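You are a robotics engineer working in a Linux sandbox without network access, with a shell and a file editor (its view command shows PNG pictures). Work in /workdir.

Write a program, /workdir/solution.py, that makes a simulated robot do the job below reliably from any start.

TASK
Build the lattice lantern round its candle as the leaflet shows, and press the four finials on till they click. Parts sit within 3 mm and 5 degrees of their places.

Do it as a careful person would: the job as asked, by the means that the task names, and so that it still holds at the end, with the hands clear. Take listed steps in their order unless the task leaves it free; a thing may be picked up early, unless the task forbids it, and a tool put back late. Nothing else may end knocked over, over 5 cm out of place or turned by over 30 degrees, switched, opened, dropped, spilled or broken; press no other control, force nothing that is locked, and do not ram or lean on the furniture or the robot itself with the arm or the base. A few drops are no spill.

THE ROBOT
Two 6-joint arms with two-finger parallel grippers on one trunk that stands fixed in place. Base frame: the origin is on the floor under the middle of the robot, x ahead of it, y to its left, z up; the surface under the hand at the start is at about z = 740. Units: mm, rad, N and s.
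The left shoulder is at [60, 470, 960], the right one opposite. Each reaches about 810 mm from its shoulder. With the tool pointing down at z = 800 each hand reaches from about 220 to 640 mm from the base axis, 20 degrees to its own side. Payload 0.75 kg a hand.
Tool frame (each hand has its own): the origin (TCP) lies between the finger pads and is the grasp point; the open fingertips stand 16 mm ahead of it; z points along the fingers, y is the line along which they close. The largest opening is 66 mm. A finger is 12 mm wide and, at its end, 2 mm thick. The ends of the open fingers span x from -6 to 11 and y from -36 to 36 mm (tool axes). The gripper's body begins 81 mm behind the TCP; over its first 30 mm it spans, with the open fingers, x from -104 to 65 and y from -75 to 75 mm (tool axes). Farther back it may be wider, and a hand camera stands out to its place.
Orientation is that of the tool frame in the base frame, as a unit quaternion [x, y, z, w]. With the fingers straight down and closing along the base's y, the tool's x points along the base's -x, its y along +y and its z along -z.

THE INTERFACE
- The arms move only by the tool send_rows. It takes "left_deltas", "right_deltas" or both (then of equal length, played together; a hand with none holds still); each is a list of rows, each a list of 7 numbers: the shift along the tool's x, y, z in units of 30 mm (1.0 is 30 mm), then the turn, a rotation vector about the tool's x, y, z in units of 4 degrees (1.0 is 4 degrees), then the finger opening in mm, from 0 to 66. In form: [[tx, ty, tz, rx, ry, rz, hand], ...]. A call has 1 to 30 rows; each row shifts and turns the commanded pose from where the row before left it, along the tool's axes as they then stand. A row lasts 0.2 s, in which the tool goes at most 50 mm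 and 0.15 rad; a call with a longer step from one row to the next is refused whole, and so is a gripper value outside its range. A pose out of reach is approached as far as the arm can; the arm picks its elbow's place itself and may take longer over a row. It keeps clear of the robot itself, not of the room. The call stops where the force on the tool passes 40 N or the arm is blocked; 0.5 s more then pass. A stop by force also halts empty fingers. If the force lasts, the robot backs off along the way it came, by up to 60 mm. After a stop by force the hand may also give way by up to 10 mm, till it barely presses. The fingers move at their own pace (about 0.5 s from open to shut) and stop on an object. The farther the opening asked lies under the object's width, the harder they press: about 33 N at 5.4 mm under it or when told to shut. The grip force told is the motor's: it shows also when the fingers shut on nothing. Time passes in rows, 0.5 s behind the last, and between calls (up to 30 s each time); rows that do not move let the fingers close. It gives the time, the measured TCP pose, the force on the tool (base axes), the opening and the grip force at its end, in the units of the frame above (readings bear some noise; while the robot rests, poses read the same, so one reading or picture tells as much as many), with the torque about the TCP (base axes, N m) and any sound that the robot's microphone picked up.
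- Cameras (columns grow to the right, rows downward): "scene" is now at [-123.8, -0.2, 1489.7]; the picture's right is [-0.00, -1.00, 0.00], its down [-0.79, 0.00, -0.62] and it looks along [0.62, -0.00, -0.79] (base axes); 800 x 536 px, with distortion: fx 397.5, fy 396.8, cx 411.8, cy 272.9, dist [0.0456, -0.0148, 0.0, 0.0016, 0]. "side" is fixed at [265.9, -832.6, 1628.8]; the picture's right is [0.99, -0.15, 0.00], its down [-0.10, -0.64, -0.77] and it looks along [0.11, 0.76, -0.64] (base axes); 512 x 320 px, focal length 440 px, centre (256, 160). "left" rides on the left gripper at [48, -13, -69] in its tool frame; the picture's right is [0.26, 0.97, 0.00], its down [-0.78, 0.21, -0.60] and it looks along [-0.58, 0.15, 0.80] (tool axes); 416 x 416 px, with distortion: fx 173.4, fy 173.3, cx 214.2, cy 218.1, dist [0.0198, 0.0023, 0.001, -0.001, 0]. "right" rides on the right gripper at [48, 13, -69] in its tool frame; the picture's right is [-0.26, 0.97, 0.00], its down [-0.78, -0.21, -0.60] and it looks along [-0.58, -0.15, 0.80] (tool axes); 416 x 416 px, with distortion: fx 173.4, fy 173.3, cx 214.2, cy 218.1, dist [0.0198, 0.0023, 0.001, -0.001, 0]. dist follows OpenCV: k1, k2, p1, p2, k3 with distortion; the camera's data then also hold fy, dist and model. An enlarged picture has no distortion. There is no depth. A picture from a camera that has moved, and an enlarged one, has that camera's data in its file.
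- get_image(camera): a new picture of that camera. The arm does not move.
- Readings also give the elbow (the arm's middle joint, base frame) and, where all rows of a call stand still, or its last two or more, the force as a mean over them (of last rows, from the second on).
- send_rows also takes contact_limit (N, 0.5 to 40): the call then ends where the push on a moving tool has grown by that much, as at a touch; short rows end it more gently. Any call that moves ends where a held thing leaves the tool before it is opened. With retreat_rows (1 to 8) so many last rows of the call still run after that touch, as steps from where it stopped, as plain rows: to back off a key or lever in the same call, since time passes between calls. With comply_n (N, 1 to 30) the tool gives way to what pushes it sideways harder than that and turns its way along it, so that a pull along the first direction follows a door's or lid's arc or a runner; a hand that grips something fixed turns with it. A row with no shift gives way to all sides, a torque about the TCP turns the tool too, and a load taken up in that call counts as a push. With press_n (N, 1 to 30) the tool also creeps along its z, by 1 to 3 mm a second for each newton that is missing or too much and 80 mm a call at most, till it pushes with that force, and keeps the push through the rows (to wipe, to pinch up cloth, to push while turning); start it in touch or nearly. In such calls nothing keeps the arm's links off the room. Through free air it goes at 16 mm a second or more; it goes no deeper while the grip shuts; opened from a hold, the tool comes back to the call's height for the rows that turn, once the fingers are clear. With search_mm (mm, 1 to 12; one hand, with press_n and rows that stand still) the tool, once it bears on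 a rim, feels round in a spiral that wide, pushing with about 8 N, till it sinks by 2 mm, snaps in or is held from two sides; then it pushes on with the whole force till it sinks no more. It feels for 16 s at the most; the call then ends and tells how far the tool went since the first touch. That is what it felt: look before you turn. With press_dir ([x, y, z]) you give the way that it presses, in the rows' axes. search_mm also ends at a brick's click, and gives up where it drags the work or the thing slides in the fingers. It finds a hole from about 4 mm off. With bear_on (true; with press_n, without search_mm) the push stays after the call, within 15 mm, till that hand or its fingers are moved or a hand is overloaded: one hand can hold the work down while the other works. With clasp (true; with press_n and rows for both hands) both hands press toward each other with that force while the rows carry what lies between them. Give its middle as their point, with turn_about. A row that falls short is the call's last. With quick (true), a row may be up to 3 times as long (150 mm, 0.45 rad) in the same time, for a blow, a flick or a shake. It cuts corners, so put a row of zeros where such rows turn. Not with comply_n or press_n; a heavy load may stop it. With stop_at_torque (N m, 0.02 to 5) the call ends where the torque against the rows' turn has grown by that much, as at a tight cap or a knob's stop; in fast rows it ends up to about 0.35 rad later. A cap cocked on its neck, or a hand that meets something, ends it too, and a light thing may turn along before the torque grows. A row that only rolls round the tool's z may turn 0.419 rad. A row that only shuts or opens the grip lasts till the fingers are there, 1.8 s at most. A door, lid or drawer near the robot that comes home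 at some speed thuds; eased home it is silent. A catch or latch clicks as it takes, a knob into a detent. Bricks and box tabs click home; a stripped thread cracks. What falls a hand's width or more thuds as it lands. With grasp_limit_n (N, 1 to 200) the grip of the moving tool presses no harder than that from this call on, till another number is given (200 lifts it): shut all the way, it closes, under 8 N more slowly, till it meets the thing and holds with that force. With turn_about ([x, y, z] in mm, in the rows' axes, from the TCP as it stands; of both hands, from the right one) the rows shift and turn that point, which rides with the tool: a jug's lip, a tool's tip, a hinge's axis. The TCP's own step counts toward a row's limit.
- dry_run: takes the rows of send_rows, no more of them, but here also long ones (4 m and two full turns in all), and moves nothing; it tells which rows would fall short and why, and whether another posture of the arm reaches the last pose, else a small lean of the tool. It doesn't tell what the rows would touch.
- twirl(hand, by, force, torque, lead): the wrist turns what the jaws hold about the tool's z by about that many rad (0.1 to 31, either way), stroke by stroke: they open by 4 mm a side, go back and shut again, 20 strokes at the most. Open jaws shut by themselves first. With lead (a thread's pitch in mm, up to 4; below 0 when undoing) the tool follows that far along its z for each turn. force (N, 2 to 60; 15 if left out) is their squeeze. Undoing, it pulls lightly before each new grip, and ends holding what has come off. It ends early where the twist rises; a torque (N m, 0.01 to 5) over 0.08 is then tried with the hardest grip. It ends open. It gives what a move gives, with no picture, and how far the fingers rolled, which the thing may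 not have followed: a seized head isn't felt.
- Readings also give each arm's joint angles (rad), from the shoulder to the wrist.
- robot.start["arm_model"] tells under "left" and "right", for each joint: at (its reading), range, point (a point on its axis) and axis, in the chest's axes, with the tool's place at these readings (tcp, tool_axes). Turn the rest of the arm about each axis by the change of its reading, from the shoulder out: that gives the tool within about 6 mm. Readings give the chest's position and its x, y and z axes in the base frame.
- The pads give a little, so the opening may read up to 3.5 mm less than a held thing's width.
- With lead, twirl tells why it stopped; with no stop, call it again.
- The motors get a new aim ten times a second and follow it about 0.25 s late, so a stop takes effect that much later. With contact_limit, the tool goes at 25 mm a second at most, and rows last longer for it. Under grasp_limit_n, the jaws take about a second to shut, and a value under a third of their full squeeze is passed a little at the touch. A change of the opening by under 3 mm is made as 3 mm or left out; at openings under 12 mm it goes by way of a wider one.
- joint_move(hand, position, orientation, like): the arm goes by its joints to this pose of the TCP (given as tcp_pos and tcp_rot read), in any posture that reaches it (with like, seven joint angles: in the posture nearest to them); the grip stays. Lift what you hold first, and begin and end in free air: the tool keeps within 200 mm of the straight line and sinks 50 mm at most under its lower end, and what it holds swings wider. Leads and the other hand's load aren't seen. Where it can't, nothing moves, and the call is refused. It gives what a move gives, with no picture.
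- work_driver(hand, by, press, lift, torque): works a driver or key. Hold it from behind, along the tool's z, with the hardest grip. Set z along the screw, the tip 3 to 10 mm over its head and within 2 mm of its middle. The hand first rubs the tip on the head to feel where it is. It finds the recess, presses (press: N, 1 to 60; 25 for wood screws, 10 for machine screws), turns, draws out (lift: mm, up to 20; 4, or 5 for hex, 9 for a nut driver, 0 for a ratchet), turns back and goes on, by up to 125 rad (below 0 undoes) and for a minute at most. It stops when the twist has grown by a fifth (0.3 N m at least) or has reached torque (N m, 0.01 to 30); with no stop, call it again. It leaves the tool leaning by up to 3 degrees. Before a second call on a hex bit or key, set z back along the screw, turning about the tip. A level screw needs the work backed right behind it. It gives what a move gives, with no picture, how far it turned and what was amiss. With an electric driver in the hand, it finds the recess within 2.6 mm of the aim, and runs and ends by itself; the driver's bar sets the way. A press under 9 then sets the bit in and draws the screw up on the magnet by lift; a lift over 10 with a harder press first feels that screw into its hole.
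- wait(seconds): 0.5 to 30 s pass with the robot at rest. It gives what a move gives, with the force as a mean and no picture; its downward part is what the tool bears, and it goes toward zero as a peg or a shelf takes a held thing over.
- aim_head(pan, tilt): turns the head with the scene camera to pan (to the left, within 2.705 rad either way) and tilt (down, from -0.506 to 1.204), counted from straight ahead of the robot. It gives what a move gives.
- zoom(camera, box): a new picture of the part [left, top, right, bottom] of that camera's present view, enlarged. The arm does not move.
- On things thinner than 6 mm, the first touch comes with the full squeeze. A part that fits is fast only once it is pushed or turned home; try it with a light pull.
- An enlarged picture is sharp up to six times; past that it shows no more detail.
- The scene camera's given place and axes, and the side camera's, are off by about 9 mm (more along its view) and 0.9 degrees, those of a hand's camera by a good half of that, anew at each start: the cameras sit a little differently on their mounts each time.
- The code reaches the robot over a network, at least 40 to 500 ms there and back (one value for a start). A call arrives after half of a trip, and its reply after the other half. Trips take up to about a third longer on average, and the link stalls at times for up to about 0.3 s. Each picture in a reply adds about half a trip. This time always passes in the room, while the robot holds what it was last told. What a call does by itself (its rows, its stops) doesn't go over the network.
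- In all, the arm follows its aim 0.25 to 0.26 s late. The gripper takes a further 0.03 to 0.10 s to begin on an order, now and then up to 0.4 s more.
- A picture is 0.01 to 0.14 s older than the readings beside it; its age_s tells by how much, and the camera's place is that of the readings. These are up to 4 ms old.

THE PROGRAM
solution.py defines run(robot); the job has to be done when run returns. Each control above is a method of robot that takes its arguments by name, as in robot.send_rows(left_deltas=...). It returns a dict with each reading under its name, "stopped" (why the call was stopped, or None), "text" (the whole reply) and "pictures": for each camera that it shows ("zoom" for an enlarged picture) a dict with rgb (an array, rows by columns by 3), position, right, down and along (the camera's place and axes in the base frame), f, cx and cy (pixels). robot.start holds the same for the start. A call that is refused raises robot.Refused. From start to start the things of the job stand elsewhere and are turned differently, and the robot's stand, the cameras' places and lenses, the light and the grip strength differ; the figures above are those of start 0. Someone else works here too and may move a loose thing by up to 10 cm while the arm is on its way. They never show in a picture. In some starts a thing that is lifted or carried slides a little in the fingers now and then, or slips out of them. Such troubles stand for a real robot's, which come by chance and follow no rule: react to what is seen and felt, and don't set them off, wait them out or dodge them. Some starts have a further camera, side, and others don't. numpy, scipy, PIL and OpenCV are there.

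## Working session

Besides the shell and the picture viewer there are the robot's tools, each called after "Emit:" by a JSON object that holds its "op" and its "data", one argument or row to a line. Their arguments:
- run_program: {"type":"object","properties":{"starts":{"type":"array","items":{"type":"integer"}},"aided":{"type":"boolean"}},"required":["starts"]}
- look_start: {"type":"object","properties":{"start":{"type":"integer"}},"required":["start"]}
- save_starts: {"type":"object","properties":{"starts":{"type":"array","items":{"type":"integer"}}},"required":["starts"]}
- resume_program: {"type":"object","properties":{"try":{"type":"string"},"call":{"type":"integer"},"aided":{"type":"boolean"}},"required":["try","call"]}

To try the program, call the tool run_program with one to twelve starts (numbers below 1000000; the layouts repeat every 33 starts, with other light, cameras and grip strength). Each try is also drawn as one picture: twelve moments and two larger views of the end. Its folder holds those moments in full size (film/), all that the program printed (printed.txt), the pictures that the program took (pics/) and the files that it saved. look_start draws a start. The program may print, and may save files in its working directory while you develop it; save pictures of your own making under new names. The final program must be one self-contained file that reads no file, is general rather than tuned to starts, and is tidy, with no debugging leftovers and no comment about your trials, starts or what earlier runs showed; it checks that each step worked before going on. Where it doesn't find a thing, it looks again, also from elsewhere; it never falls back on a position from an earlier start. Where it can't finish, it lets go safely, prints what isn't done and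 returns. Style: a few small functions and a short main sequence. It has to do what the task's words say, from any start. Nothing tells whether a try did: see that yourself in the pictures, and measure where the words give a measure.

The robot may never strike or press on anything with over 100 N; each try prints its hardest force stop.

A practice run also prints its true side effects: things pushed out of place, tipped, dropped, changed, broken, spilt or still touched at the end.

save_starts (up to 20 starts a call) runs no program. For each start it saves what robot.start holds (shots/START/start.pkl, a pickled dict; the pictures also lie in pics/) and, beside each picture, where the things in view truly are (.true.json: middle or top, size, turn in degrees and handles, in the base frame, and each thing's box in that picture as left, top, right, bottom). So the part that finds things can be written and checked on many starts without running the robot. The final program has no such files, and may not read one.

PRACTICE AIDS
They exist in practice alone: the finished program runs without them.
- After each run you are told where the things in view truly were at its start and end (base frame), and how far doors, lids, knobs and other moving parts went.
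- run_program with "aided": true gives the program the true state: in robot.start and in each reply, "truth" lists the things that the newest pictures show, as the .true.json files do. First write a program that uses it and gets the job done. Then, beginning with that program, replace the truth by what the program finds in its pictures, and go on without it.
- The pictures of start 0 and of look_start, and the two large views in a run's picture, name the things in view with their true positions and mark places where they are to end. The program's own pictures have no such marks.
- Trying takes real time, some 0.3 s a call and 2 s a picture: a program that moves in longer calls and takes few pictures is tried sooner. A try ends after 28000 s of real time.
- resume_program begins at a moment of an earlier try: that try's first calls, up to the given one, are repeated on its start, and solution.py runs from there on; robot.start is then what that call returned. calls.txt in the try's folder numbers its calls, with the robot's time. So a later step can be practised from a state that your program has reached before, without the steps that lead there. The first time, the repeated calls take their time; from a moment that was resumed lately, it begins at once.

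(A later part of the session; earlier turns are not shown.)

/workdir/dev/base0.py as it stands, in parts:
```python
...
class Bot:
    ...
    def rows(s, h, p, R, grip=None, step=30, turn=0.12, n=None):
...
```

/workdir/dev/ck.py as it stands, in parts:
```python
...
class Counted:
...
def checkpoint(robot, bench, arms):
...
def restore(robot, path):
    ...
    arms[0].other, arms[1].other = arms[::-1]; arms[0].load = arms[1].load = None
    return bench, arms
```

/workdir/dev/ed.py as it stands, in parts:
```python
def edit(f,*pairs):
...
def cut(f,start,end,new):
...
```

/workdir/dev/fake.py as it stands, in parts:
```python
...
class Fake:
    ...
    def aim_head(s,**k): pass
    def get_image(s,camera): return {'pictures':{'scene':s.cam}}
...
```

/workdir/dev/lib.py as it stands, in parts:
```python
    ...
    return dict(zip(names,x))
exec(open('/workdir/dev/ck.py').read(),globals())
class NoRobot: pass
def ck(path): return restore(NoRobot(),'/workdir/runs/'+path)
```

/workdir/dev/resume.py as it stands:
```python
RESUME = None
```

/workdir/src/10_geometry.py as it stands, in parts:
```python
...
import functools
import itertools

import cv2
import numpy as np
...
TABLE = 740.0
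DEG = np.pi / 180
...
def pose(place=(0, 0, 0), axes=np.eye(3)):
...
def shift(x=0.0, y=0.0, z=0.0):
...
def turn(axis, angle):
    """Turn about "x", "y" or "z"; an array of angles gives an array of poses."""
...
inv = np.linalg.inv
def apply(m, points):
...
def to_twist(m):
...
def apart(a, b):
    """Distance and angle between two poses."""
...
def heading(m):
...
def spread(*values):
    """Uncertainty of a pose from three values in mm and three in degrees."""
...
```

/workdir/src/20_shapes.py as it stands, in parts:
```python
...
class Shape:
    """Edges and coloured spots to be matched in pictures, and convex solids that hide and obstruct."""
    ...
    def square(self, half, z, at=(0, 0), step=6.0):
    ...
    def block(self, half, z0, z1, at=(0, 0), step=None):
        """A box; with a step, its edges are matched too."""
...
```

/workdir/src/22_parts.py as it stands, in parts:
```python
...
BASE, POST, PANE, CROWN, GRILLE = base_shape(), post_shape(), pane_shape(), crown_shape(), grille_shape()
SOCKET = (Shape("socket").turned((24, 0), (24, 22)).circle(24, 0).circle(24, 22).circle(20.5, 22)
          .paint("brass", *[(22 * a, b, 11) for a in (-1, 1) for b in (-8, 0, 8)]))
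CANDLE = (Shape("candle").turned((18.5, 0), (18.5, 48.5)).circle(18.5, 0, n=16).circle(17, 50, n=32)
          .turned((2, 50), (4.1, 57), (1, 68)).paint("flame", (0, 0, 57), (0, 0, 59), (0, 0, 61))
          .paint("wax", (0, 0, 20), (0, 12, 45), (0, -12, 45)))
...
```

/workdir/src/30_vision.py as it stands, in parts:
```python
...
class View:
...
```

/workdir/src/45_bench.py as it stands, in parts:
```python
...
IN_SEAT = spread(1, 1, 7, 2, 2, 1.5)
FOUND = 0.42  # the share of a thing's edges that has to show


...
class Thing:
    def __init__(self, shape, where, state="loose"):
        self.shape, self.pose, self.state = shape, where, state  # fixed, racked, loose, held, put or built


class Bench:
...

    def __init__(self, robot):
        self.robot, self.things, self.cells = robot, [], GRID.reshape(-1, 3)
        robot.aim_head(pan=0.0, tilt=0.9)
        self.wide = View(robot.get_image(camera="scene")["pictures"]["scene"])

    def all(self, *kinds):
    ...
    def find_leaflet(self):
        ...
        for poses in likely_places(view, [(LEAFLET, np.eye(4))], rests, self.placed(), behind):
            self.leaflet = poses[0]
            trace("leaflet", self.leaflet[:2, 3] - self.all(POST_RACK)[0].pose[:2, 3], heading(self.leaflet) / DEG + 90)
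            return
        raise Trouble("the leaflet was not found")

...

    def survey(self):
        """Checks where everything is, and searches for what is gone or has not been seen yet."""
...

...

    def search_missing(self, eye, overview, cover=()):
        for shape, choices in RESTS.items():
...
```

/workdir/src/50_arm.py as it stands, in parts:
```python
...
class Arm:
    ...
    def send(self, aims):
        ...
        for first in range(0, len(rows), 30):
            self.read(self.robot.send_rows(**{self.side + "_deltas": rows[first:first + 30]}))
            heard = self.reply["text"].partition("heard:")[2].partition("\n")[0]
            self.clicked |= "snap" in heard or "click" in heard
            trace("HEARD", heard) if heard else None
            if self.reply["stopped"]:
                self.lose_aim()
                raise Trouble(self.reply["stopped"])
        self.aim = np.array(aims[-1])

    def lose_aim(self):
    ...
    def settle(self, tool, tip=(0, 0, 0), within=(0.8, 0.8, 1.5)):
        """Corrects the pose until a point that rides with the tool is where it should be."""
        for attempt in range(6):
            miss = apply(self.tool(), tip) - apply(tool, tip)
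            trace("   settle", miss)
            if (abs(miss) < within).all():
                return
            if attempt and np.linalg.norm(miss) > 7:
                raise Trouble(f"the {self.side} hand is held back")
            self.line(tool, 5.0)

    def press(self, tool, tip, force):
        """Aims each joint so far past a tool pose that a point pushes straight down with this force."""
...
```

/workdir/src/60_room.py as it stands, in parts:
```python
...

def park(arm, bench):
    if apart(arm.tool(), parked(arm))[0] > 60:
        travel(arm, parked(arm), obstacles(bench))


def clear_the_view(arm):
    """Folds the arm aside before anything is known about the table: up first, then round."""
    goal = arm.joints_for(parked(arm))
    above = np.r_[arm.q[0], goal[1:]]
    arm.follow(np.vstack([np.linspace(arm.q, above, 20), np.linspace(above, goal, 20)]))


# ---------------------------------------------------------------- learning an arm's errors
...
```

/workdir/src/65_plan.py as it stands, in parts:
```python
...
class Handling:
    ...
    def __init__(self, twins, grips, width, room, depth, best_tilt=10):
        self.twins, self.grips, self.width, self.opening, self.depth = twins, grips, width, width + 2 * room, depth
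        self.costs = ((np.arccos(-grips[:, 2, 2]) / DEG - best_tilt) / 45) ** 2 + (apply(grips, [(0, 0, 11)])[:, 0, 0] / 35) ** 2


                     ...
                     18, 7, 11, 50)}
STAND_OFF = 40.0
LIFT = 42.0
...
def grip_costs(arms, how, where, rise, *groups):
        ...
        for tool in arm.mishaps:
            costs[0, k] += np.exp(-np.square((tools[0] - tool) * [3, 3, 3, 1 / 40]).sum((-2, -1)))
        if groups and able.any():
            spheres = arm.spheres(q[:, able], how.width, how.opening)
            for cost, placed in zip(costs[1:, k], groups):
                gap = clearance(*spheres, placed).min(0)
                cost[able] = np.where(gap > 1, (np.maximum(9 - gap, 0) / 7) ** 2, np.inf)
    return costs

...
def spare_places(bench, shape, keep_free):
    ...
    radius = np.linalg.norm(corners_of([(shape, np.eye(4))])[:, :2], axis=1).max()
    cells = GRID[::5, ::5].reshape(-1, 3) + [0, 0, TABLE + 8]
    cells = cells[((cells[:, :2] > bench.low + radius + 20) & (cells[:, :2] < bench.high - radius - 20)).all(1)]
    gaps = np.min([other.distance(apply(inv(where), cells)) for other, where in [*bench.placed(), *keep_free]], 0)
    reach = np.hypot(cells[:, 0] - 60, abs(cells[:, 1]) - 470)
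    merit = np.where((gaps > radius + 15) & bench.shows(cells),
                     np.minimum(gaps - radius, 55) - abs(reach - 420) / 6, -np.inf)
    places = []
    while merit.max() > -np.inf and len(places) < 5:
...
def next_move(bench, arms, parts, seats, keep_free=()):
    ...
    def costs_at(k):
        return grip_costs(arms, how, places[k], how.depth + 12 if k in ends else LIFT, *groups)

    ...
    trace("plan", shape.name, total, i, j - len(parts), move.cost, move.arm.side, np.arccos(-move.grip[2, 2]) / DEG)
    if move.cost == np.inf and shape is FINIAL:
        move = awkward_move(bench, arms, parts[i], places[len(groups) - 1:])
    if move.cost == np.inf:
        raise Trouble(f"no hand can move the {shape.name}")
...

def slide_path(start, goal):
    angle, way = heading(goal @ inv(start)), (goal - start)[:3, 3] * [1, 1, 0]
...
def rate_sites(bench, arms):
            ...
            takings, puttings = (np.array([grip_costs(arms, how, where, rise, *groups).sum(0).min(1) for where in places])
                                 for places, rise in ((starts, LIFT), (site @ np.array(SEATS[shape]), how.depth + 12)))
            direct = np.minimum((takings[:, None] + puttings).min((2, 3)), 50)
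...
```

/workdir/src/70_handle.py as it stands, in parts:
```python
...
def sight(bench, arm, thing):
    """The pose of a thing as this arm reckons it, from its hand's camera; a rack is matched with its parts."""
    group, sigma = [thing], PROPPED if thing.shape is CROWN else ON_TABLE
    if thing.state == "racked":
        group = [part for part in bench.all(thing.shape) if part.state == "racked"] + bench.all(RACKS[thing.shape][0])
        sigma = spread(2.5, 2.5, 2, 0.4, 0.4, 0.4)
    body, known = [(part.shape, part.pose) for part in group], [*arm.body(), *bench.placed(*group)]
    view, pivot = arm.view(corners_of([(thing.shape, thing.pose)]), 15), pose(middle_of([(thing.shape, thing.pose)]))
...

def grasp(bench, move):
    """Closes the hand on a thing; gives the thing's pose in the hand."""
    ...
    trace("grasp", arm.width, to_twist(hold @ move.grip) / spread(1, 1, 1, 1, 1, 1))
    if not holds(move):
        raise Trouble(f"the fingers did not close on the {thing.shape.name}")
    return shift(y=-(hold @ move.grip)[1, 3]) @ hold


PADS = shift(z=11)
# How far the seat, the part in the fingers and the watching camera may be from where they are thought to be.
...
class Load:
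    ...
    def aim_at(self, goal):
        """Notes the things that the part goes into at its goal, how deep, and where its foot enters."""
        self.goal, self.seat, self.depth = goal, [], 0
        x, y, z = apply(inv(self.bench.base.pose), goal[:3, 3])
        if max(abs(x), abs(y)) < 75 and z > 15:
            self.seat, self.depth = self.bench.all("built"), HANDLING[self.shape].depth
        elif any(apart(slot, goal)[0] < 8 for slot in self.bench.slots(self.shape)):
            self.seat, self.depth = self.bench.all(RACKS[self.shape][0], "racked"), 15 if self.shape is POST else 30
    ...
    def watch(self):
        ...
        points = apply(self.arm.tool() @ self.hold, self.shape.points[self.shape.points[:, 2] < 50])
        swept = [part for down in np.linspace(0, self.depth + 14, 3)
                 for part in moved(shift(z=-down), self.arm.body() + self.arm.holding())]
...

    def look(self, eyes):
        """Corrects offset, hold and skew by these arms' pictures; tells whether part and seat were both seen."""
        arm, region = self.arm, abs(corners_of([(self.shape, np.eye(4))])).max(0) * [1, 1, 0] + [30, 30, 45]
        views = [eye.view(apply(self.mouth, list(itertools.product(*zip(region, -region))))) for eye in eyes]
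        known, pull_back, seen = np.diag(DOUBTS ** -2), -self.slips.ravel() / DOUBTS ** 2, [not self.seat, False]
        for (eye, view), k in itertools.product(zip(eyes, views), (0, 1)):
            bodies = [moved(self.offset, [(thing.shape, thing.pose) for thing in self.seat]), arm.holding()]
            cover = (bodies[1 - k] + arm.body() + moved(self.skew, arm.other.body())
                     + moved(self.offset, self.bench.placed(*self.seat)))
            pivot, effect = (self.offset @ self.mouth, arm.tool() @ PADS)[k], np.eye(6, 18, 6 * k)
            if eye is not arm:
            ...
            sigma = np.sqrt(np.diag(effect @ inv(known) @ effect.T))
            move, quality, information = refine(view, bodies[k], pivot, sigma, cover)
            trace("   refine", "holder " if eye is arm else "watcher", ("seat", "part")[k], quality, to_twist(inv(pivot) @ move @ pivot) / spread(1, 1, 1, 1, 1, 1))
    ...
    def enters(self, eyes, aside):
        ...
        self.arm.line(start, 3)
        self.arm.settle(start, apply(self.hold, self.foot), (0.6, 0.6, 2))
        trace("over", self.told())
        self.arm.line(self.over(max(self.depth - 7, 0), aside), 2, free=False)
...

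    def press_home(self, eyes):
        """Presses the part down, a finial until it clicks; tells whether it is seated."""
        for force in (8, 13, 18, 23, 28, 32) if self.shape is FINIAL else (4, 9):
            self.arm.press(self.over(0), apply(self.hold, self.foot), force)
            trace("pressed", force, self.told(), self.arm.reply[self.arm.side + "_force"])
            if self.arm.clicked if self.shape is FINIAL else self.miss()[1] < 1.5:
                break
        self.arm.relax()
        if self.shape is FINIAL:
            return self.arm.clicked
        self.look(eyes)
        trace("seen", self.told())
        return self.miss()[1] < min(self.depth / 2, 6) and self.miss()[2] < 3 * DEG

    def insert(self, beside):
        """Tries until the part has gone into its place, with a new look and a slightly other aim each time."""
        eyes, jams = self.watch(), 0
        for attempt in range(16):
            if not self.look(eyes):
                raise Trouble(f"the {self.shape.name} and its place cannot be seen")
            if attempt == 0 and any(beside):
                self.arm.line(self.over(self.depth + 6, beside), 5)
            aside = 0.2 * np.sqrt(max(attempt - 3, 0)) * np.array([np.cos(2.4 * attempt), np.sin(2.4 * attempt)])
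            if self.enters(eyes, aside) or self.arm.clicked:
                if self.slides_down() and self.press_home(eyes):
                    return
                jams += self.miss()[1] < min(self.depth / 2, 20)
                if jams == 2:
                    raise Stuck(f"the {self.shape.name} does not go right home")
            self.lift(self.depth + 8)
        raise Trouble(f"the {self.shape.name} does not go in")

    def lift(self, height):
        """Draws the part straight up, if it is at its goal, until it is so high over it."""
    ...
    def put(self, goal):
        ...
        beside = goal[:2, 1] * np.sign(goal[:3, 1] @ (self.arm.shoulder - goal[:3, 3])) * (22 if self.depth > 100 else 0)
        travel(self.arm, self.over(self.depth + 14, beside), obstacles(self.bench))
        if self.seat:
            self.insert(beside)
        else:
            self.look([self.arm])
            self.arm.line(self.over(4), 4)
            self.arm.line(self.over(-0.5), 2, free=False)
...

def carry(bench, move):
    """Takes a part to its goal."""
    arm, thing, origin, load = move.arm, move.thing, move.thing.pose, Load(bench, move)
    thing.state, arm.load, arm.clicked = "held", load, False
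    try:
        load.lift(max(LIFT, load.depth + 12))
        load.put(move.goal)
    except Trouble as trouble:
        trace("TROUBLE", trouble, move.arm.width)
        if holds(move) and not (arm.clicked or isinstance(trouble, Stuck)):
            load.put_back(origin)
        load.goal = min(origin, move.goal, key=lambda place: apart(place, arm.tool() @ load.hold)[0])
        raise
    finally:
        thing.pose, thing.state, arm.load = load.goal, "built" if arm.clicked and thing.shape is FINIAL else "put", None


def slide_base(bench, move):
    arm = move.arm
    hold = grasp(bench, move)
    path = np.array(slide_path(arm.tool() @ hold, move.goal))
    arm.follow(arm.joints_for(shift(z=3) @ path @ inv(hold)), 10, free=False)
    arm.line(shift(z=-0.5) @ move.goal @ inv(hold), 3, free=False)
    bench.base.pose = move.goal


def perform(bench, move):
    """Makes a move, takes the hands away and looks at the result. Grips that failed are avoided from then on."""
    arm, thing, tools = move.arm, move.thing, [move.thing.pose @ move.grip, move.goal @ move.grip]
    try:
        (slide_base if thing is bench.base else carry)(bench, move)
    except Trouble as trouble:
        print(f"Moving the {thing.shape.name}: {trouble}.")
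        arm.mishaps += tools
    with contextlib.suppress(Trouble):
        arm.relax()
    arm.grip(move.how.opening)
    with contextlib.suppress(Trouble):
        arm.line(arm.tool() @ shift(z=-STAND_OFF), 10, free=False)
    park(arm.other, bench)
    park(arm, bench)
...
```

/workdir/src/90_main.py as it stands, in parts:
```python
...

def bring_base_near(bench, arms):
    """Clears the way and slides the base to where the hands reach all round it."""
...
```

```bash
cd /workdir; cat dev/t12.py; cat dev/fake.py | head -60; cat dev/ed.py
```

```text
from lib import *
import lib
class R: start=pickle.load(open('../shots/12/start.pkl','rb'))
arms=[Arm(R,'left'),Arm(R,'right')]
def all_truth(s):
    things={}
    for cam in ('scene','side','left','right'):
        f=f'/workdir/shots/{s}/pics/000_{cam}.true.json'
        if os.path.exists(f):
            for t in json.load(open(f))['things']: things[(t['name'],tuple(t['centre']))]=t
    return list(things.values())
def true_bench(s):
    T=all_truth(s);b=Bench.__new__(Bench);b.things=[];b.wide=View(R.start['pictures']['scene'])
    x0,y0=sorted([t['centre'] for t in T if t['name']=='grooved post'])[0][:2]
    for part,at in((POST,shift(x0,y0,740)),(PANE,shift(x0+3,y0-325,740))):
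        b.things+=[Thing(RACKS[part][0],at,'fixed')]+[Thing(part,at@m,'racked') for m in RACKS[part][1]]
    for t in T:
        sh={'lantern base':BASE,'brass candle socket':SOCKET,'battery candle':CANDLE,'crown frame':CROWN,'lattice grille':GRILLE,'finial':FINIAL}.get(t['name'])
        if sh is None: continue
        m=shift(*t['centre'][:2],740)@turn('z',t['yaw']*DEG)
        if sh is CROWN: m=m@shift(z=8)
        if sh is FINIAL: m=m@lying(9,25)
        b.things.append(Thing(sh,m,'built' if sh is BASE else 'loose'))
    b.base=b.all(BASE)[0];b.low=np.array([x0-145,y0-560]);b.high=np.array([x0+300,y0+260])
    b.leaflet=pickle.load(open('leaflets.pkl','rb'))[s]
    return b
def tilt(m): return round(np.arccos(-m[2,2])/DEG)
if __name__=='__main__':
  lib.trace=lambda *a:None
  for s in map(int,sys.argv[1:]):
    b=true_bench(s);t0=time.time();out=[]
    try:
        mv=choose_site(b,arms,list(rate_sites(b,arms)));path=slide_path(b.base.pose,mv.goal)
        out.append(f'site {mv.goal[0,3]-b.low[0]:.0f},{mv.goal[1,3]-b.all(POST_RACK)[0].pose[1,3]:.0f},{(heading(mv.goal)/DEG+35)%90-35:.0f} {mv.arm.side[0]}{tilt(mv.grip)} c{mv.cost:.1f}')
        for th in in_the_way(b,path):
            o='clear '
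            d=next_move(b,arms,[th],[mv.goal@SEATS[th.shape][0]],[(BASE,p) for p in path]+[(Shape().block(110,0,22),path[-1])]);th.pose=d.goal;out.append('x'+th.shape.name[:3])
        b.base.pose=mv.goal
        for sh in SEATS:
            o=sh.name[:3]+':'
            for k in range(12):
                if not [t for t in b.all(sh) if t.state!='built']: break
                m=next_move(b,arms,[t for t in b.all(sh) if t.state!='built'],b.free_seats(sh));seat=any(apart(m.goal,x)[0]<1 for x in b.free_seats(sh))
                m.thing.pose=m.goal
                if seat: m.thing.state='built'
                o+=f" {'' if seat else '*'}{m.arm.side[0]}{tilt(m.grip)}{'e' if abs(m.grip[2,1])>.9 else 's' if abs(m.grip[2,1])>.1 else 'f' if m.grip[2,0]>.1 else ''}"+(f'({m.cost:.0f})' if m.cost>2.5 else '')
            if sh in(POST,PANE,FINIAL) or '(' in o or '*' in o: out.append(o)
    except Trouble as e:
        out.append('FAIL '+o)
        for th in [t for t in b.all(sh) if t.state!='built']:
            ob=obstacles(b,th);c=grip_costs(arms,HANDLING[sh],th.pose,LIFT,*[[x] for x in ob])
            out.append(f'\n  at {th.pose[:2,3]} ik {c[0].min():.1f} all {c.sum(0).min():.1f} '+' '.join(f'{x[0].name or k}:{(c[0]+ci).min():.1f}' for k,(x,ci) in enumerate(zip(ob,c[1:])) if (c[0]+ci).min()>c[0].min()+.2))
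            out.append('kinds '+str(np.flatnonzero(np.isfinite(c.sum(0).min((0,1))))))
        out.append('seats '+str([grip_costs(arms,HANDLING[sh],x,23,obstacles(b)).sum(0).min().round(1) for x in b.free_seats(sh)])+str([p[:2,3] for p in spare_places(b,sh,[])[::9]]))
    print(s,' | '.join(out),f'{time.time()-t0:.0f}s',flush=True)
from lib import *
class Fake:
    def __init__(s,start):
        d=f'/workdir/runs/009_start{start}/pics/';s.vs=[load(f) for f in sorted(glob.glob(d+'*zoom.png'))]
        f=sorted(glob.glob(d+'*scene.json'))[-1];s.cam=json.load(open(f));s.cam['rgb']=np.array(Image.open(f[:-4]+'png').convert('RGB'));s.n=0
    def aim_head(s,**k): pass
    def get_image(s,camera): return {'pictures':{'scene':s.cam}}
    def zoom(s,camera,box):
        s.n+=1;k=800/(box[2]-box[0]);f=s.cam['f']*k;c=(np.array([s.cam['cx'],s.cam['cy']])-box[:2])*k
        out=np.zeros((538,800,3),np.uint8)
        for i,v in enumerate([View(s.cam)]+s.vs):
            a=f/v.focal;A=np.array([[a,0,c[0]-a*v.centre[0]],[0,a,c[1]-a*v.centre[1]]]);src=s.cam['rgb'] if i==0 else v.rgb
            if a<0.7: src=cv2.GaussianBlur(src,(0,0),.4/a)
            cv2.warpAffine(src,A,(800,538),out,cv2.INTER_LINEAR,cv2.BORDER_TRANSPARENT)
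        return {'pictures':{'zoom':{**s.cam,'rgb':out,'f':f,'cx':c[0],'cy':c[1]}}}
def edit(f,*pairs):
    f='/workdir/'+f;s=open(f).read()
    for a,b in pairs:
        assert s.count(a)==1,(f,a,s.count(a))
        s=s.replace(a,b)
    open(f,'w').write(s)
def cut(f,start,end,new):
    f='/workdir/'+f;s=open(f).read();a=s.index(start);b=s.index(end,a) if end else len(s)
    open(f,'w').write(s[:a]+new+s[b:])
```

```bash
cd /workdir/dev; python - <<'E'
from ed import *
edit('src/45_bench.py',
('''        self.shape, self.pose, self.state = shape, where, state  # fixed, racked, loose, held, put or built
''','''        self.shape, self.pose, self.state = shape, where, state  # fixed, racked, loose, held, put or built
        self.clicked = False
'''),
('''    def __init__(self, robot):
        self.robot, self.things, self.cells = robot, [], GRID.reshape(-1, 3)
        robot.aim_head(pan=0.0, tilt=0.9)
        self.wide = View(robot.get_image(camera="scene")["pictures"]["scene"])
''','''    def __init__(self, robot, pan, tilt):
        self.robot, self.things, self.cells = robot, [], GRID.reshape(-1, 3)
        robot.aim_head(pan=pan, tilt=tilt)
        self.wide = View(robot.get_image(camera="scene")["pictures"]["scene"])
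        self.find_fixtures()
        self.survey()
'''),
('''            self.leaflet = poses[0]
            trace("leaflet", self.leaflet[:2, 3] - self.all(POST_RACK)[0].pose[:2, 3], heading(self.leaflet) / DEG + 90)
''','''            move, _, _ = match([view], [(LEAFLET, poses[0])], pose(poses[0][:3, 3]), ON_TABLE, self.placed())
            self.leaflet = move @ poses[0]
            trace("leaflet", self.leaflet[:2, 3] - self.all(POST_RACK)[0].pose[:2, 3], heading(self.leaflet) / DEG + 90, _.diagonal()[:3], (self.leaflet - poses[0])[:3, 3])
'''))
cut('src/45_bench.py','    def survey(self):','    def search_missing','''    def survey(self, doubtful=()):
        """Checks where everything is, and searches for what is gone or has not been seen yet."""
        overview = self.overview()
        self.follow_lantern(overview)
        for thing in list(self.things):
            in_view = self.shows(apply(thing.pose, thing.shape.points), thing).mean() > 0.3
            if thing.state == "built" and thing in doubtful and in_view and thing is not self.base:
                if self.refit([thing], SLIGHT / 2, enough=TRACE) is None:
                    thing.state = "put"
            if thing.state == "put" or thing.state in ("loose", "racked") and in_view:
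                self.check(thing, overview)
        self.search_missing(self, overview)
        self.map_bare_table(overview)
        trace("built", *[f"{t.shape.name[:3]}:{self.shows(apply(t.pose, t.shape.points), t).mean():.1f}/{match([overview], [(t.shape, t.pose)], t.pose, SLIGHT, self.placed(t))[1]:.2f}" for t in self.all("built")])

    def map_bare_table(self, overview):
        """Notes how far each cell of the table is from anything that is neither table top nor a known thing."""
        plain = np.maximum(colour_map(overview, "table"), silhouettes(overview, self.placed(), 4))
        bare = np.uint8(sample(overview, plain, GRID + [0, 0, TABLE]) > 0.2)
        self.room = CELL * cv2.distanceTransform(cv2.medianBlur(bare, 3), cv2.DIST_L2, 3)

    def check(self, thing, overview):
        """Follows a thing that has shifted, counts one as built that sits right, and forgets one that is gone."""
        if thing.state != "put":
            move = self.refit([thing], ON_TABLE, overview)
            if move is not None and apart(thing.pose, move @ thing.pose)[0] < 3:
                return
        seated = self.seats(thing)
        sigma = IN_SEAT if seated else PROPPED if thing.shape is CROWN else ON_TABLE
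        move = self.refit([thing], sigma, enough=TRACE if seated and thing.shape is FINIAL else FOUND)
        if move is None:
            self.things.remove(thing)
        elif seated and (move @ thing.pose - thing.pose)[2, 3] < 3.5 and move[2, 2] > np.cos(4 * DEG):
            thing.state = "built"
        else:
            thing.pose, thing.state = move @ thing.pose, "loose"
            for slot, twin in itertools.product(self.slots(thing.shape), SQUARE[::2 if thing.shape is PANE else 4]):
                distance, angle = apart(slot @ twin, thing.pose)
                if distance < 5 and angle < 8 * DEG:
                    thing.pose, thing.state = slot, "racked"

''')
edit('src/45_bench.py',('''FOUND = 0.42  # the share of a thing's edges that has to show
''','''FOUND, FAINT = 0.42, 0.25  # the share of its edges that has to show of a thing sought, and of one just put there
'''))
s=open('/workdir/src/45_bench.py').read().replace('TRACE','FAINT');open('/workdir/src/45_bench.py','w').write(s)

edit('src/50_arm.py',
('''            self.read(self.robot.send_rows(**{self.side + "_deltas": rows[first:first + 30]}))
            heard = self.reply["text"].partition("heard:")[2].partition("\\n")[0]
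            self.clicked |= "snap" in heard or "click" in heard
''','''            try:
                self.read(self.robot.send_rows(**{self.side + "_deltas": rows[first:first + 30]}))
            except self.robot.Refused as refusal:
                raise Trouble(refusal) from None
            heard = self.reply["text"].partition("heard:")[2].partition("\\n")[0]
            for sound in re.findall("snap|click|pop", heard):
                self.clicked = sound != "pop"  # a finial pops as it comes loose again
'''),
('''        """Corrects the pose until a point that rides with the tool is where it should be."""
''','''        """Corrects the pose until a point that rides with the tool is where it should be; false if held back."""
'''),
('''            if (abs(miss) < within).all():
                return
            if attempt and np.linalg.norm(miss) > 7:
                raise Trouble(f"the {self.side} hand is held back")
            self.line(tool, 5.0)
''','''            if (abs(miss) < within).all():
                break
            if attempt and np.linalg.norm(miss) > 7:
                return False
            self.line(tool, 5.0)
        return True
'''))
edit('src/10_geometry.py',('import itertools\n','import itertools\nimport re\n'))

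edit('src/60_room.py',('''def park(arm, bench):
    if apart(arm.tool(), parked(arm))[0] > 60:
        travel(arm, parked(arm), obstacles(bench))
''','''def park(arm, bench):
    """Takes the arm aside; where that fails, it rises a little and tries again."""
    for attempt in range(4):
        with contextlib.suppress(Trouble):
            if attempt:
                arm.line(shift(z=25) @ arm.tool(), 10, free=False)
        with contextlib.suppress(Trouble):
            if apart(arm.tool(), parked(arm))[0] > 60:
                travel(arm, parked(arm), obstacles(bench))
            return
    raise Trouble(f"the {arm.side} arm cannot get clear")
'''))

cut('src/65_plan.py','        self.costs = (','STAND_OFF =','''        x, _, z = apply(grips, [(0, 0, 11)])[:, 0].T
        self.costs = ((np.arccos(-grips[:, 2, 2]) / DEG - best_tilt) / 45) ** 2 + (x / 35) ** 2 + (z - z.min()) / 14


HANDLING = {
    BASE: Handling(SQUARE, np.vstack([pinches([(0, 0, 22.7 + 5 * np.sin(tilt * DEG))], ROUND[:6], [tilt], 0)
                                      for tilt in range(0, 61, 10)]), 58, 4, 0),
    SOCKET: Handling(ROUND, pinches([(0, 0, 15)], ROUND[:1], range(0, 61, 10)), 48, 8, 6),
    CANDLE: Handling(ROUND, pinches([(0, 0, 30), (0, 0, 37)], ROUND[:1], range(0, 71, 10)), 37, 9, 19),
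    POST: Handling(SQUARE[:1], pinches([(0, 0, 102), (0, 0, 112)], SQUARE, range(0, 61, 5)), 20, 7, 15),
    PANE: Handling(SQUARE[::2], pinches([(x, 0, z) for x in (-19.5, 0, 19.5) for z in (108, 116, 124)], SQUARE[:1],
                                        range(0, 49, 4)), 5, 7, 130),
    CROWN: Handling(SQUARE, pinches([(x, y, 7) for x in (-15, 0, 15) for y in (-53, 53)], SQUARE[:1],
                                    range(0, 51, 10), 4.0), 34, 8, 25),
    GRILLE: Handling(SQUARE, pinches([(0, 0, 22)], ROUND[:6], range(0, 61, 10)), 20, 8, 6),
    FINIAL: Handling(ROUND, np.vstack([pinches([(0, 0, 10)], ROUND[:1], range(20, 141, 10), 3.0),
                                       pinches([(0, 0, 10)], ROUND[:1], range(80, 141, 15), 3.0) @ SQUARE[2]]),
                     18, 7, 11, 50)}
# The fingertips astride a finial's round cap, and so far above it.
HOVER = 5.0
ASTRIDE = Handling(ROUND, np.array([shift(z=15 + HOVER) @ turn("x", lean * DEG) @ turn("y", np.pi + tilt * DEG)
                                    @ shift(-1, 0, -22.7) for lean in range(-28, 29, 4) for tilt in (-8, 0, 8)]),
                   12, 0, 0, 0)
ASTRIDE.costs += 30 * ASTRIDE.grips[:, 2, 0] ** 2 + 6 * ASTRIDE.grips[:, 2, 1] ** 2
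''')
edit('src/65_plan.py',
('''            costs[0, k] += np.exp(-np.square((tools[0] - tool) * [3, 3, 3, 1 / 40]).sum((-2, -1)))
        if groups and able.any():
            spheres = arm.spheres(q[:, able], how.width, how.opening)
            for cost, placed in zip(costs[1:, k], groups):
                gap = clearance(*spheres, placed).min(0)
                cost[able] = np.where(gap > 1, (np.maximum(9 - gap, 0) / 7) ** 2, np.inf)
''','''            costs[0, k] += 2 * np.exp(-np.square((tools[0] - tool) * [3, 3, 3, 1 / 40]).sum((-2, -1)))
        for first in range(0, able.sum() if groups else 0, 300):
            twins, grips = np.argwhere(able)[first:first + 300].T
            spheres = arm.spheres(q[:, twins, grips], how.width, how.opening)
            for cost, placed in zip(costs[1:, k], groups):
                gap = clearance(*spheres, placed).min(0)
                cost[twins, grips] = np.where(gap > 1, (np.maximum(9 - gap, 0) / 6) ** 2, np.inf)
'''),
('''    cells = GRID[::5, ::5].reshape(-1, 3) + [0, 0, TABLE + 8]
    cells = cells[((cells[:, :2] > bench.low + radius + 20) & (cells[:, :2] < bench.high - radius - 20)).all(1)]
    gaps = np.min([other.distance(apply(inv(where), cells)) for other, where in [*bench.placed(), *keep_free]], 0)
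    reach = np.hypot(cells[:, 0] - 60, abs(cells[:, 1]) - 470)
    merit = np.where((gaps > radius + 15) & bench.shows(cells),
''','''    cells = GRID[::5, ::5].reshape(-1, 3) + [0, 0, TABLE + 8]
    inside = np.minimum(cells[:, :2] - bench.low, bench.high - cells[:, :2]).min(1) > max(radius + 20, 50)
    gaps = np.min([bench.room[::5, ::5].ravel()] + [other.distance(apply(inv(where), cells))
                                                    for other, where in [*bench.placed(), *keep_free]], 0)
    reach = np.hypot(cells[:, 0] - 60, abs(cells[:, 1]) - 470)
    merit = np.where(inside & (gaps > radius + 15) & bench.shows(cells),
'''),
('how.depth + 12 if k in ends','how.rise if k in ends'),
('site @ np.array(SEATS[shape]), how.depth + 12)','site @ np.array(SEATS[shape]), how.rise)'),
('''        self.twins, self.grips, self.width, self.opening, self.depth = twins, grips, width, width + 2 * room, depth
''','''        self.twins, self.grips, self.width, self.opening, self.depth = twins, grips, width, width + 2 * room, depth
        self.rise = depth + (12 if depth > 100 else 20)
'''),
('''    if move.cost == np.inf and shape is FINIAL:
        move = awkward_move(bench, arms, parts[i], places[len(groups) - 1:])
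''','''    if move.cost > 5 and shape is FINIAL and not parts[i].fetched:
        move = min(move, awkward_move(bench, arms, parts[i], places[len(groups) - 1:]), key=lambda option: option.cost)
        trace("awkward", move.cost)
'''.replace(' and not parts[i].fetched',' and j not in ends or move.cost == np.inf and shape is FINIAL')),
('''def slide_path(''','''def pressing_move(bench, arms, finial):
    costs = grip_costs(arms, ASTRIDE, finial.pose, 5, obstacles(bench, finial)).sum(0)
    if costs.min() == np.inf:
        raise Trouble("no hand can press a finial")
    return Move(arms, finial, ASTRIDE, finial.pose, costs, costs)


def slide_path('''))
E
grep -n "awkward" -B2 -A3 /workdir/src/65_plan.py | tail -12
```

```text
100:def awkward_move(bench, arms, finial, places):
101-    """Fetches a finial that lies too far off for the usual grips, with the best of many skewed ones."""
102-    rng, count, placed = np.random.default_rng(0), 20000, obstacles(bench, finial)
103-    lean, skew, tilt = rng.uniform((-15, -33, 45), (15, 33, 135), (count, 3)).T * DEG
--
149-    trace("plan", shape.name, total, i, j - len(parts), move.cost, move.arm.side, np.arccos(-move.grip[2, 2]) / DEG)
150-    if move.cost > 5 and shape is FINIAL and j not in ends or move.cost == np.inf and shape is FINIAL:
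151:        move = min(move, awkward_move(bench, arms, parts[i], places[len(groups) - 1:]), key=lambda option: option.cost)
152:        trace("awkward", move.cost)
153-    if move.cost == np.inf:
154-        raise Trouble(f"no hand can move the {shape.name}")
155-    return move
```

```bash
cd /workdir/dev; python - <<'E'
from ed import *
edit('src/65_plan.py',('''    if move.cost > 5 and shape is FINIAL and j not in ends or move.cost == np.inf and shape is FINIAL:
''','''    if shape is FINIAL and (move.cost == np.inf or among(i, starts - {i}).min() > 4):
'''))
edit('src/70_handle.py',
('''    """The pose of a thing as this arm reckons it, from its hand's camera; a rack is matched with its parts."""
    group, sigma = [thing], PROPPED if thing.shape is CROWN else ON_TABLE
    if thing.state == "racked":
        group = [part for part in bench.all(thing.shape) if part.state == "racked"] + bench.all(RACKS[thing.shape][0])
        sigma = spread(2.5, 2.5, 2, 0.4, 0.4, 0.4)
''','''    """The pose of a thing as this arm reckons it, from its hand's camera; it is matched with what it sits in."""
    group, sigma = [thing], PROPPED if thing.shape is CROWN else ON_TABLE
    if thing.state != "loose" and thing is not bench.base:
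        group, sigma = bench.all("built"), spread(2.5, 2.5, 2, 0.4, 0.4, 0.4)
    if thing.state == "racked":
        group = [part for part in bench.all(thing.shape) if part.state == "racked"] + bench.all(RACKS[thing.shape][0])
'''))
cut('src/70_handle.py','def grasp(bench, move):','PADS =','''def approach(bench, move):
    """Brings the open hand to its grip on a thing, guided by its camera; gives the thing's pose."""
    arm, thing = move.arm, move.thing
    arm.grip(move.how.opening)
    travel(arm, thing.pose @ move.grip @ shift(z=-STAND_OFF), obstacles(bench))
    where = sight(bench, arm, thing)
    arm.line(where @ move.grip @ shift(z=-22))
    arm.line(where @ move.grip, 5)
    if not arm.settle(where @ move.grip):
        raise Trouble(f"the {arm.side} hand is held back")
    return where


def grasp(bench, move):
    """Closes the hand on a thing; gives the thing's pose in the hand."""
    where = approach(bench, move)
    hold = inv(move.arm.tool()) @ where
    move.arm.grip(0)
    trace("grasp", move.arm.width, to_twist(hold @ move.grip) / spread(1, 1, 1, 1, 1, 1), move.grip[:3, 3])
    if not holds(move):
        raise Trouble(f"the fingers did not close on the {move.thing.shape.name}")
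    return shift(y=-(hold @ move.grip)[1, 3]) @ hold


''')
edit('src/70_handle.py',
('PADS = shift(z=11)','PADS = shift(z=9)'),
('''        self.goal, self.seat, self.depth = goal, [], 0
''','''        self.goal, self.seat, self.depth, self.outcome = goal, [], 0, "put"
'''),
('''            self.seat, self.depth = self.bench.all("built"), HANDLING[self.shape].depth
''','''            self.seat, self.depth, self.outcome = self.bench.all("built"), HANDLING[self.shape].depth, "built"
'''),
('''    def look(self, eyes):
''','''    def views(self, eyes, points):
        views = [eye.view(points) for eye in eyes]
        for eye, view in zip(eyes, views):
            view.pose = view.pose if eye is self.arm else self.skew @ view.pose
        return views

    def cover(self):
        """What may hide part or seat, but for these two themselves."""
        return (self.arm.body() + moved(self.skew, self.arm.other.body())
                + moved(self.offset, self.bench.placed(*self.seat)))

    def has_slid(self, eyes):
        """Whether the part fits the pictures clearly better lower down in the fingers; the hold then follows it."""
        part, pads = self.arm.holding(), self.arm.tool() @ PADS
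        views = self.views(eyes, corners_of(part + moved(shift(z=-20), part)))
        cover = self.cover() + moved(self.offset, [(thing.shape, thing.pose) for thing in self.seat])
        fits = []
        for slide in (shift(z=-down) for down in range(0, 26, 5)):
            matches = [match([view], moved(slide, part), pads, DOUBTS[6:12] + SLIGHT / 3, cover) for view in views]
            move = max(matches, key=lambda fit: fit[1])[0] @ slide
            fits.append((np.mean([fit[1] for fit in matches]), move))
            trace("      slide", -slide[2, 3], np.array([fit[1] for fit in matches]), *[(fit[0] @ slide @ pads - pads)[:3, 3].round(1) for fit in matches])
        quality, move = max(fits, key=lambda fit: fit[0])
        if quality < max(fits[0][0] + 0.04, 0.35) or (pads - move @ pads)[2, 3] < 3:
            return False
        for view in views: snap("slid", view, moved(move, part), cover)
        trace("SLID", quality, fits[0][0], (move @ pads - pads)[:3, 3])
        self.first_hold = inv(self.arm.tool()) @ move @ self.arm.tool() @ self.hold
        self.correct(-self.slips)
        return True

    def locate(self, eyes):
        seen = self.look(eyes)
        if not (self.look(eyes) if self.has_slid(eyes) else seen) and self.seat:
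            raise Trouble(f"the {self.shape.name} and its place cannot be seen")

    def look(self, eyes):
'''),
('''        views = [eye.view(apply(self.mouth, list(itertools.product(*zip(region, -region))))) for eye in eyes]
''','''        views = self.views(eyes, apply(self.mouth, list(itertools.product(*zip(region, -region)))))
'''),
('''            cover = (bodies[1 - k] + arm.body() + moved(self.skew, arm.other.body())
                     + moved(self.offset, self.bench.placed(*self.seat)))
''',''),
('refine(view, bodies[k], pivot, sigma, cover)','refine(view, bodies[k], pivot, sigma, bodies[1 - k] + self.cover())'),
('''        self.arm.settle(start, apply(self.hold, self.foot), (0.6, 0.6, 2))
''','''        if not self.arm.settle(start, apply(self.hold, self.foot), (0.6, 0.6, 2)):
            return False
'''))
cut('src/70_handle.py','    def press_home','    def lift(','''    def press_home(self, eyes):
        """Presses the part down lightly; tells whether it is seated."""
        for force in (4, 9):
            self.arm.press(self.over(0), apply(self.hold, self.foot), force)
            trace("pressed", force, self.told(), self.arm.reply[self.arm.side + "_force"])
            if self.arm.clicked or self.miss()[1] < (3 if self.shape is FINIAL else 1.5):
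                break
        self.arm.relax()
        self.look(eyes)
        trace("seen", self.told())
        _, height, tilt = self.miss()
        return height < min(self.depth / 2, 6) and tilt < (8 if self.shape is FINIAL else 3) * DEG

    def insert(self, beside):
        """Tries until the part has gone into its place, with a new look and a slightly other aim each time."""
        eyes, jams = self.watch(), 0
        for attempt in range(16):
            self.locate(eyes)
            if attempt == 0 and any(beside):
                self.arm.line(self.over(self.depth + 6, beside), 5)
            aside = 0.2 * np.sqrt(max(attempt - 3, 0)) * np.array([np.cos(2.4 * attempt), np.sin(2.4 * attempt)])
            entered = self.enters(eyes, aside)
            if entered and self.slides_down() and self.press_home(eyes) or self.arm.clicked:
                return
            jams += entered and self.miss()[1] < min(self.depth / 2, 20)
            if jams == 2:
                raise Stuck(f"the {self.shape.name} does not go right home")
            self.lift(self.depth + 8)
        raise Trouble(f"the {self.shape.name} does not go in")

''')
edit('src/70_handle.py',
('''        travel(self.arm, self.over(self.depth + 14, beside), obstacles(self.bench))
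''','''        travel(self.arm, self.over(self.depth + (14 if self.depth > 100 else 22), beside), obstacles(self.bench))
'''),
('''            self.look([self.arm])
''','''            self.locate([self.arm])
'''),
('np.linspace(0, self.depth + 14, 3)','np.linspace(0, self.depth + 22, 3)'))
cut('src/70_handle.py','def carry(bench, move):',None,'''def carry(bench, move):
    """Takes a part to its goal."""
    arm, thing, origin, load = move.arm, move.thing, move.thing.pose, Load(bench, move)
    thing.state, arm.load = "held", load
    try:
        load.lift(max(LIFT, load.depth + 12))
        load.put(move.goal)
        thing.pose, thing.state = move.goal, load.outcome
    except Trouble as trouble:
        trace("TROUBLE", trouble, move.arm.width)
        arm.mishaps.append(move.goal @ move.grip)
        if holds(move) and not (arm.clicked or isinstance(trouble, Stuck)):
            with contextlib.suppress(Trouble):
                load.put_back(origin)
        thing.pose = min(origin, move.goal, key=lambda place: apart(place, arm.tool() @ load.hold)[0])
        thing.state = "put"
        raise
    finally:
        arm.load = None


def slide_base(bench, move):
    arm = move.arm
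    hold = grasp(bench, move)
    path = np.array(slide_path(arm.tool() @ hold, move.goal))
    arm.follow(arm.joints_for(shift(z=3) @ path @ inv(hold)), 10, free=False)
    arm.line(shift(z=-0.5) @ move.goal @ inv(hold), 3, free=False)
    bench.base.pose = move.goal


def press_on(bench, move):
    """Presses a finial down, harder and harder until it clicks."""
    arm = move.arm
    tool = shift(z=-HOVER) @ approach(bench, move) @ move.grip
    arm.line(shift(z=1) @ tool, 1.5, free=False)
    trace("touch", to_twist(pose(axes=tool[:3, :3]) @ inv(tool) @ arm.tool() @ pose(axes=tool[:3, :3].T)) / spread(1, 1, 1, 1, 1, 1), arm.reply[arm.side + "_force"], move.grip[2, :2])
    for force in (8, 14, 20, 25, 30, 35):
        arm.press(tool, (0, 0, 16), force)
        trace("pressed", force, apply(arm.tool(), (0, 0, 16)) - apply(tool, (0, 0, 16)), arm.reply[arm.side + "_force"], arm.width)
        if RESUME and force in (8, 25): snap("press", arm.view(corners_of([(FINIAL, move.thing.pose)]), 15), [(FINIAL, tool @ inv(move.grip) @ shift(z=HOVER))])
        if arm.clicked:
            return
    arm.mishaps.append(move.goal @ move.grip)
    raise Trouble("there was no click")


def perform(bench, action, move):
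    """Makes a move, takes the hands away and looks at the result. Grips that failed are avoided from then on."""
    arm, thing, doubtful = move.arm, move.thing, [move.thing]
    arm.clicked = False
    try:
        action(bench, move)
    except Trouble as trouble:
        print(f"Handling the {thing.shape.name}: {trouble}.")
        doubtful = bench.all(thing.shape)
    with contextlib.suppress(Trouble):
        arm.relax()
    for _ in range(2):
        with contextlib.suppress(Trouble):
            arm.grip(move.how.opening)
            break
    with contextlib.suppress(Trouble):
        arm.line(arm.tool() @ shift(z=-STAND_OFF), 10, free=False)
    thing.clicked = arm.clicked
    park(arm.other, bench)
    park(arm, bench)
    bench.survey(doubtful)
''')
edit('src/70_handle.py',
('''    if not arm.settle(where @ move.grip):
        raise''','''    if not arm.settle(where @ move.grip):
        arm.mishaps.append(where @ move.grip)
        raise'''),
('''    if not holds(move):
        raise Trouble(f"the fingers''','''    if not holds(move):
        move.arm.mishaps.append(where @ move.grip)
        raise Trouble(f"the fingers'''))
E
cat /workdir/src/70_handle.py | sed -n 1,60p
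```

```text
# ---------------------------------------------------------------- taking and putting

def sight(bench, arm, thing):
    """The pose of a thing as this arm reckons it, from its hand's camera; it is matched with what it sits in."""
    group, sigma = [thing], PROPPED if thing.shape is CROWN else ON_TABLE
    if thing.state != "loose" and thing is not bench.base:
        group, sigma = bench.all("built"), spread(2.5, 2.5, 2, 0.4, 0.4, 0.4)
    if thing.state == "racked":
        group = [part for part in bench.all(thing.shape) if part.state == "racked"] + bench.all(RACKS[thing.shape][0])
    body, known = [(part.shape, part.pose) for part in group], [*arm.body(), *bench.placed(*group)]
    view, pivot = arm.view(corners_of([(thing.shape, thing.pose)]), 15), pose(middle_of([(thing.shape, thing.pose)]))
    move, quality, _ = match([view], body, pivot, sigma, known)
    trace("sight", thing.shape.name, quality, to_twist(inv(pivot) @ move @ pivot) / spread(1, 1, 1, 1, 1, 1))
    snap("sight", view, moved(move, body), known)
    if quality < 0.38:
        raise Trouble(f"the {thing.shape.name} is not where it was")
    return move @ thing.pose


def holds(move):
    return move.arm.opening == 0 and max(move.how.width - 4.5, 2) < move.arm.width < move.how.opening - 2


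def approach(bench, move):
    """Brings the open hand to its grip on a thing, guided by its camera; gives the thing's pose."""
    arm, thing = move.arm, move.thing
    arm.grip(move.how.opening)
    travel(arm, thing.pose @ move.grip @ shift(z=-STAND_OFF), obstacles(bench))
    where = sight(bench, arm, thing)
    arm.line(where @ move.grip @ shift(z=-22))
    arm.line(where @ move.grip, 5)
    if not arm.settle(where @ move.grip):
        arm.mishaps.append(where @ move.grip)
        raise Trouble(f"the {arm.side} hand is held back")
    return where


def grasp(bench, move):
    """Closes the hand on a thing; gives the thing's pose in the hand."""
    where = approach(bench, move)
    hold = inv(move.arm.tool()) @ where
    move.arm.grip(0)
    trace("grasp", move.arm.width, to_twist(hold @ move.grip) / spread(1, 1, 1, 1, 1, 1), move.grip[:3, 3])
    if not holds(move):
        move.arm.mishaps.append(where @ move.grip)
        raise Trouble(f"the fingers did not close on the {move.thing.shape.name}")
    return shift(y=-(hold @ move.grip)[1, 3]) @ hold


PADS = shift(z=9)
# How far the seat, the part in the fingers and the watching camera may be from where they are thought to be.
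DOUBTS = np.r_[spread(4, 4, 1.2, 0.4, 0.4, 1.5), spread(2, 0.3, 2, 0.6, 6, 0.6), spread(2, 2, 2, 0.5, 0.5, 0.5)]
BIAS = np.diag(spread(0.12, 0.12, 0.12, 0.08, 0.08, 0.08) ** 2)  # what even a perfect match may be off by


class Load:
    """A part in a hand, on its way to a goal. Poses are as that arm reckons them: the offset leads there
    from the bench's frame, the skew from the other arm's, and the hold is the part's pose in the hand."""
```

```bash
cd /workdir/dev; python - <<'E'
from ed import *
edit('src/70_handle.py',
('''        arm.mishaps.append(where @ move.grip)
        raise Trouble(f"the {arm''','''        raise Trouble(f"the {arm'''),
('''        move.arm.mishaps.append(where @ move.grip)
''',''),
('''        arm.mishaps.append(move.goal @ move.grip)
        if holds''','''        if holds'''),
('''    arm.mishaps.append(move.goal @ move.grip)
    raise Trouble("there''','''    raise Trouble("there'''),
('''        doubtful = bench.all(thing.shape)
''','''        arm.mishaps.append((move.goal if thing.state == "put" else thing.pose) @ move.grip)
        doubtful = bench.all(thing.shape)
'''))
cut('src/90_main.py','def bring_base_near',None,'''def find_bench(robot):
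    for pan, tilt in ((0.0, 0.9), (0.12, 0.8), (-0.12, 1.0)):
        with contextlib.suppress(Trouble):
            return Bench(robot, pan, tilt)
    raise Trouble("the racks, the base or the leaflet were not found")


def bring_base_near(bench, arms):
    """Clears the way and slides the base to where the hands reach all round it."""
    sites = list(rate_sites(bench, arms))
    for _ in range(12):
        move = choose_site(bench, arms, sites)
        path = slide_path(bench.base.pose, move.goal)
        blocking = in_the_way(bench, path)[:1]
        if blocking:
            keep_free = [(BASE, where) for where in path] + [(Shape().block(110, 0, 22), move.goal)]
            seat = move.goal @ SEATS[blocking[0].shape][0]
            perform(bench, carry, next_move(bench, arms, blocking, [seat], keep_free))
        else:
            perform(bench, slide_base, move)
        distance, angle = apart(bench.base.pose, move.goal)
        if distance < 12 and angle < 8 * DEG:
            return
    raise Trouble("the base could not be brought near")


def assemble(bench, arms, shape):
    """Fills all seats of one kind of part, and presses each finial on until it clicks."""
    for _ in range(8 + 4 * len(SEATS[shape])):
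        checkpoint(bench.robot, bench, arms)
        parts = [thing for thing in bench.all(shape) if thing.state != "built"]
        unclicked = [thing for thing in bench.all(shape) if shape is FINIAL and thing.state == "built"
                     and not thing.clicked and thing.presses < 3]
        if unclicked:
            unclicked[0].presses += 1
            perform(bench, press_on, pressing_move(bench, arms, unclicked[0]))
        elif not bench.free_seats(shape):
            return
        elif parts:
            perform(bench, carry, next_move(bench, arms, parts, bench.free_seats(shape)))
        else:
            look_around(bench, arms, shape)
    raise Trouble(f"a {shape.name} could not be put in its place")


def run(robot):
    robot = Counted(robot); SNAPS[0] = 0  # trace
    arms, left_to_do = [Arm(robot, side) for side in ("left", "right")], list(SEATS)
    arms[0].other, arms[1].other = arms[::-1]
    try:
        if RESUME:  # trace
            bench, arms = restore(robot, RESUME)  # trace
            for shape in SEATS: assemble(bench, arms, shape)  # trace
            return print("DONE")  # trace
        for arm in arms:
            clear_the_view(arm)
        bench = find_bench(robot)
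        for arm in arms:
            arm.errors[6:9] = arms[0].errors[6:9]
            calibrate(arm, bench)
            park(arm, bench)
        bench.survey()
        bring_base_near(bench, arms)
        while left_to_do:
            assemble(bench, arms, left_to_do[0])
            del left_to_do[0]
    except Trouble as trouble:
        print(f"Stopped: {trouble}. Not done: {', '.join(shape.name for shape in left_to_do)}.")
        return
    silent = sum(not finial.clicked for finial in bench.all(FINIAL))
    print(f"Not done: {silent} of the finials did not click." if silent else "The lantern is built.")
''')
edit('src/45_bench.py',('        self.clicked = False\n','        self.clicked, self.presses = False, 0\n'))
edit('dev/ck.py',('''    return bench, arms''','''    for t in bench.things:
        if not hasattr(t, 'clicked'): t.clicked, t.presses = t.state == 'built', 0
    if not hasattr(bench, 'room'):
        bench.room = np.full(GRID.shape[:2], 999.0)
    return bench, arms'''))
edit('dev/t12.py',("    b.leaflet=pickle","    b.room=np.full(GRID.shape[:2],999.)\n    b.leaflet=pickle"),
("            if sh in(POST,PANE,FINIAL)","""            if sh is FINIAL: o+=' press '+' '.join(f'{m.arm.side[0]}{np.arcsin(m.grip[2,1])/DEG:.0f}/{np.arcsin(m.grip[2,0])/DEG:.0f}({m.cost:.1f})' for m in [pressing_move(b,arms,t) for t in b.all(FINIAL)])
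            if sh in(POST,PANE,FINIAL)"""),
("""+(f'({m.cost:.0f})' if m.cost>2.5 else '')""","""+(f'@{apply(m.grip,(0,0,11))[2]:.0f}' if sh in (POST,PANE) else '')+(f'({m.cost:.0f})' if m.cost>2.5 else '')"""))
E
cd /workdir/dev; (python t12.py 0 3 6 9 12 15 > o1.txt 2>&1 &  python t12.py 18 21 24 27 29 32 > o2.txt 2>&1; wait); cat o1.txt o2.txt; grep -n CHECKP ../runs/025_start114/trace.txt | sed -n 12,16p | cut -c1-140;  grep -n -e CHECKP -e TROUB ../runs/025_start99/trace.txt ../runs/025_start102/trace.txt ../runs/025_start120/trace.txt | cut -c1-80 | head -30
```

```text
Still running in the background as job /tmp/bash_jobs.1000/b5e1c38d1aa4 (pid 8829).
```

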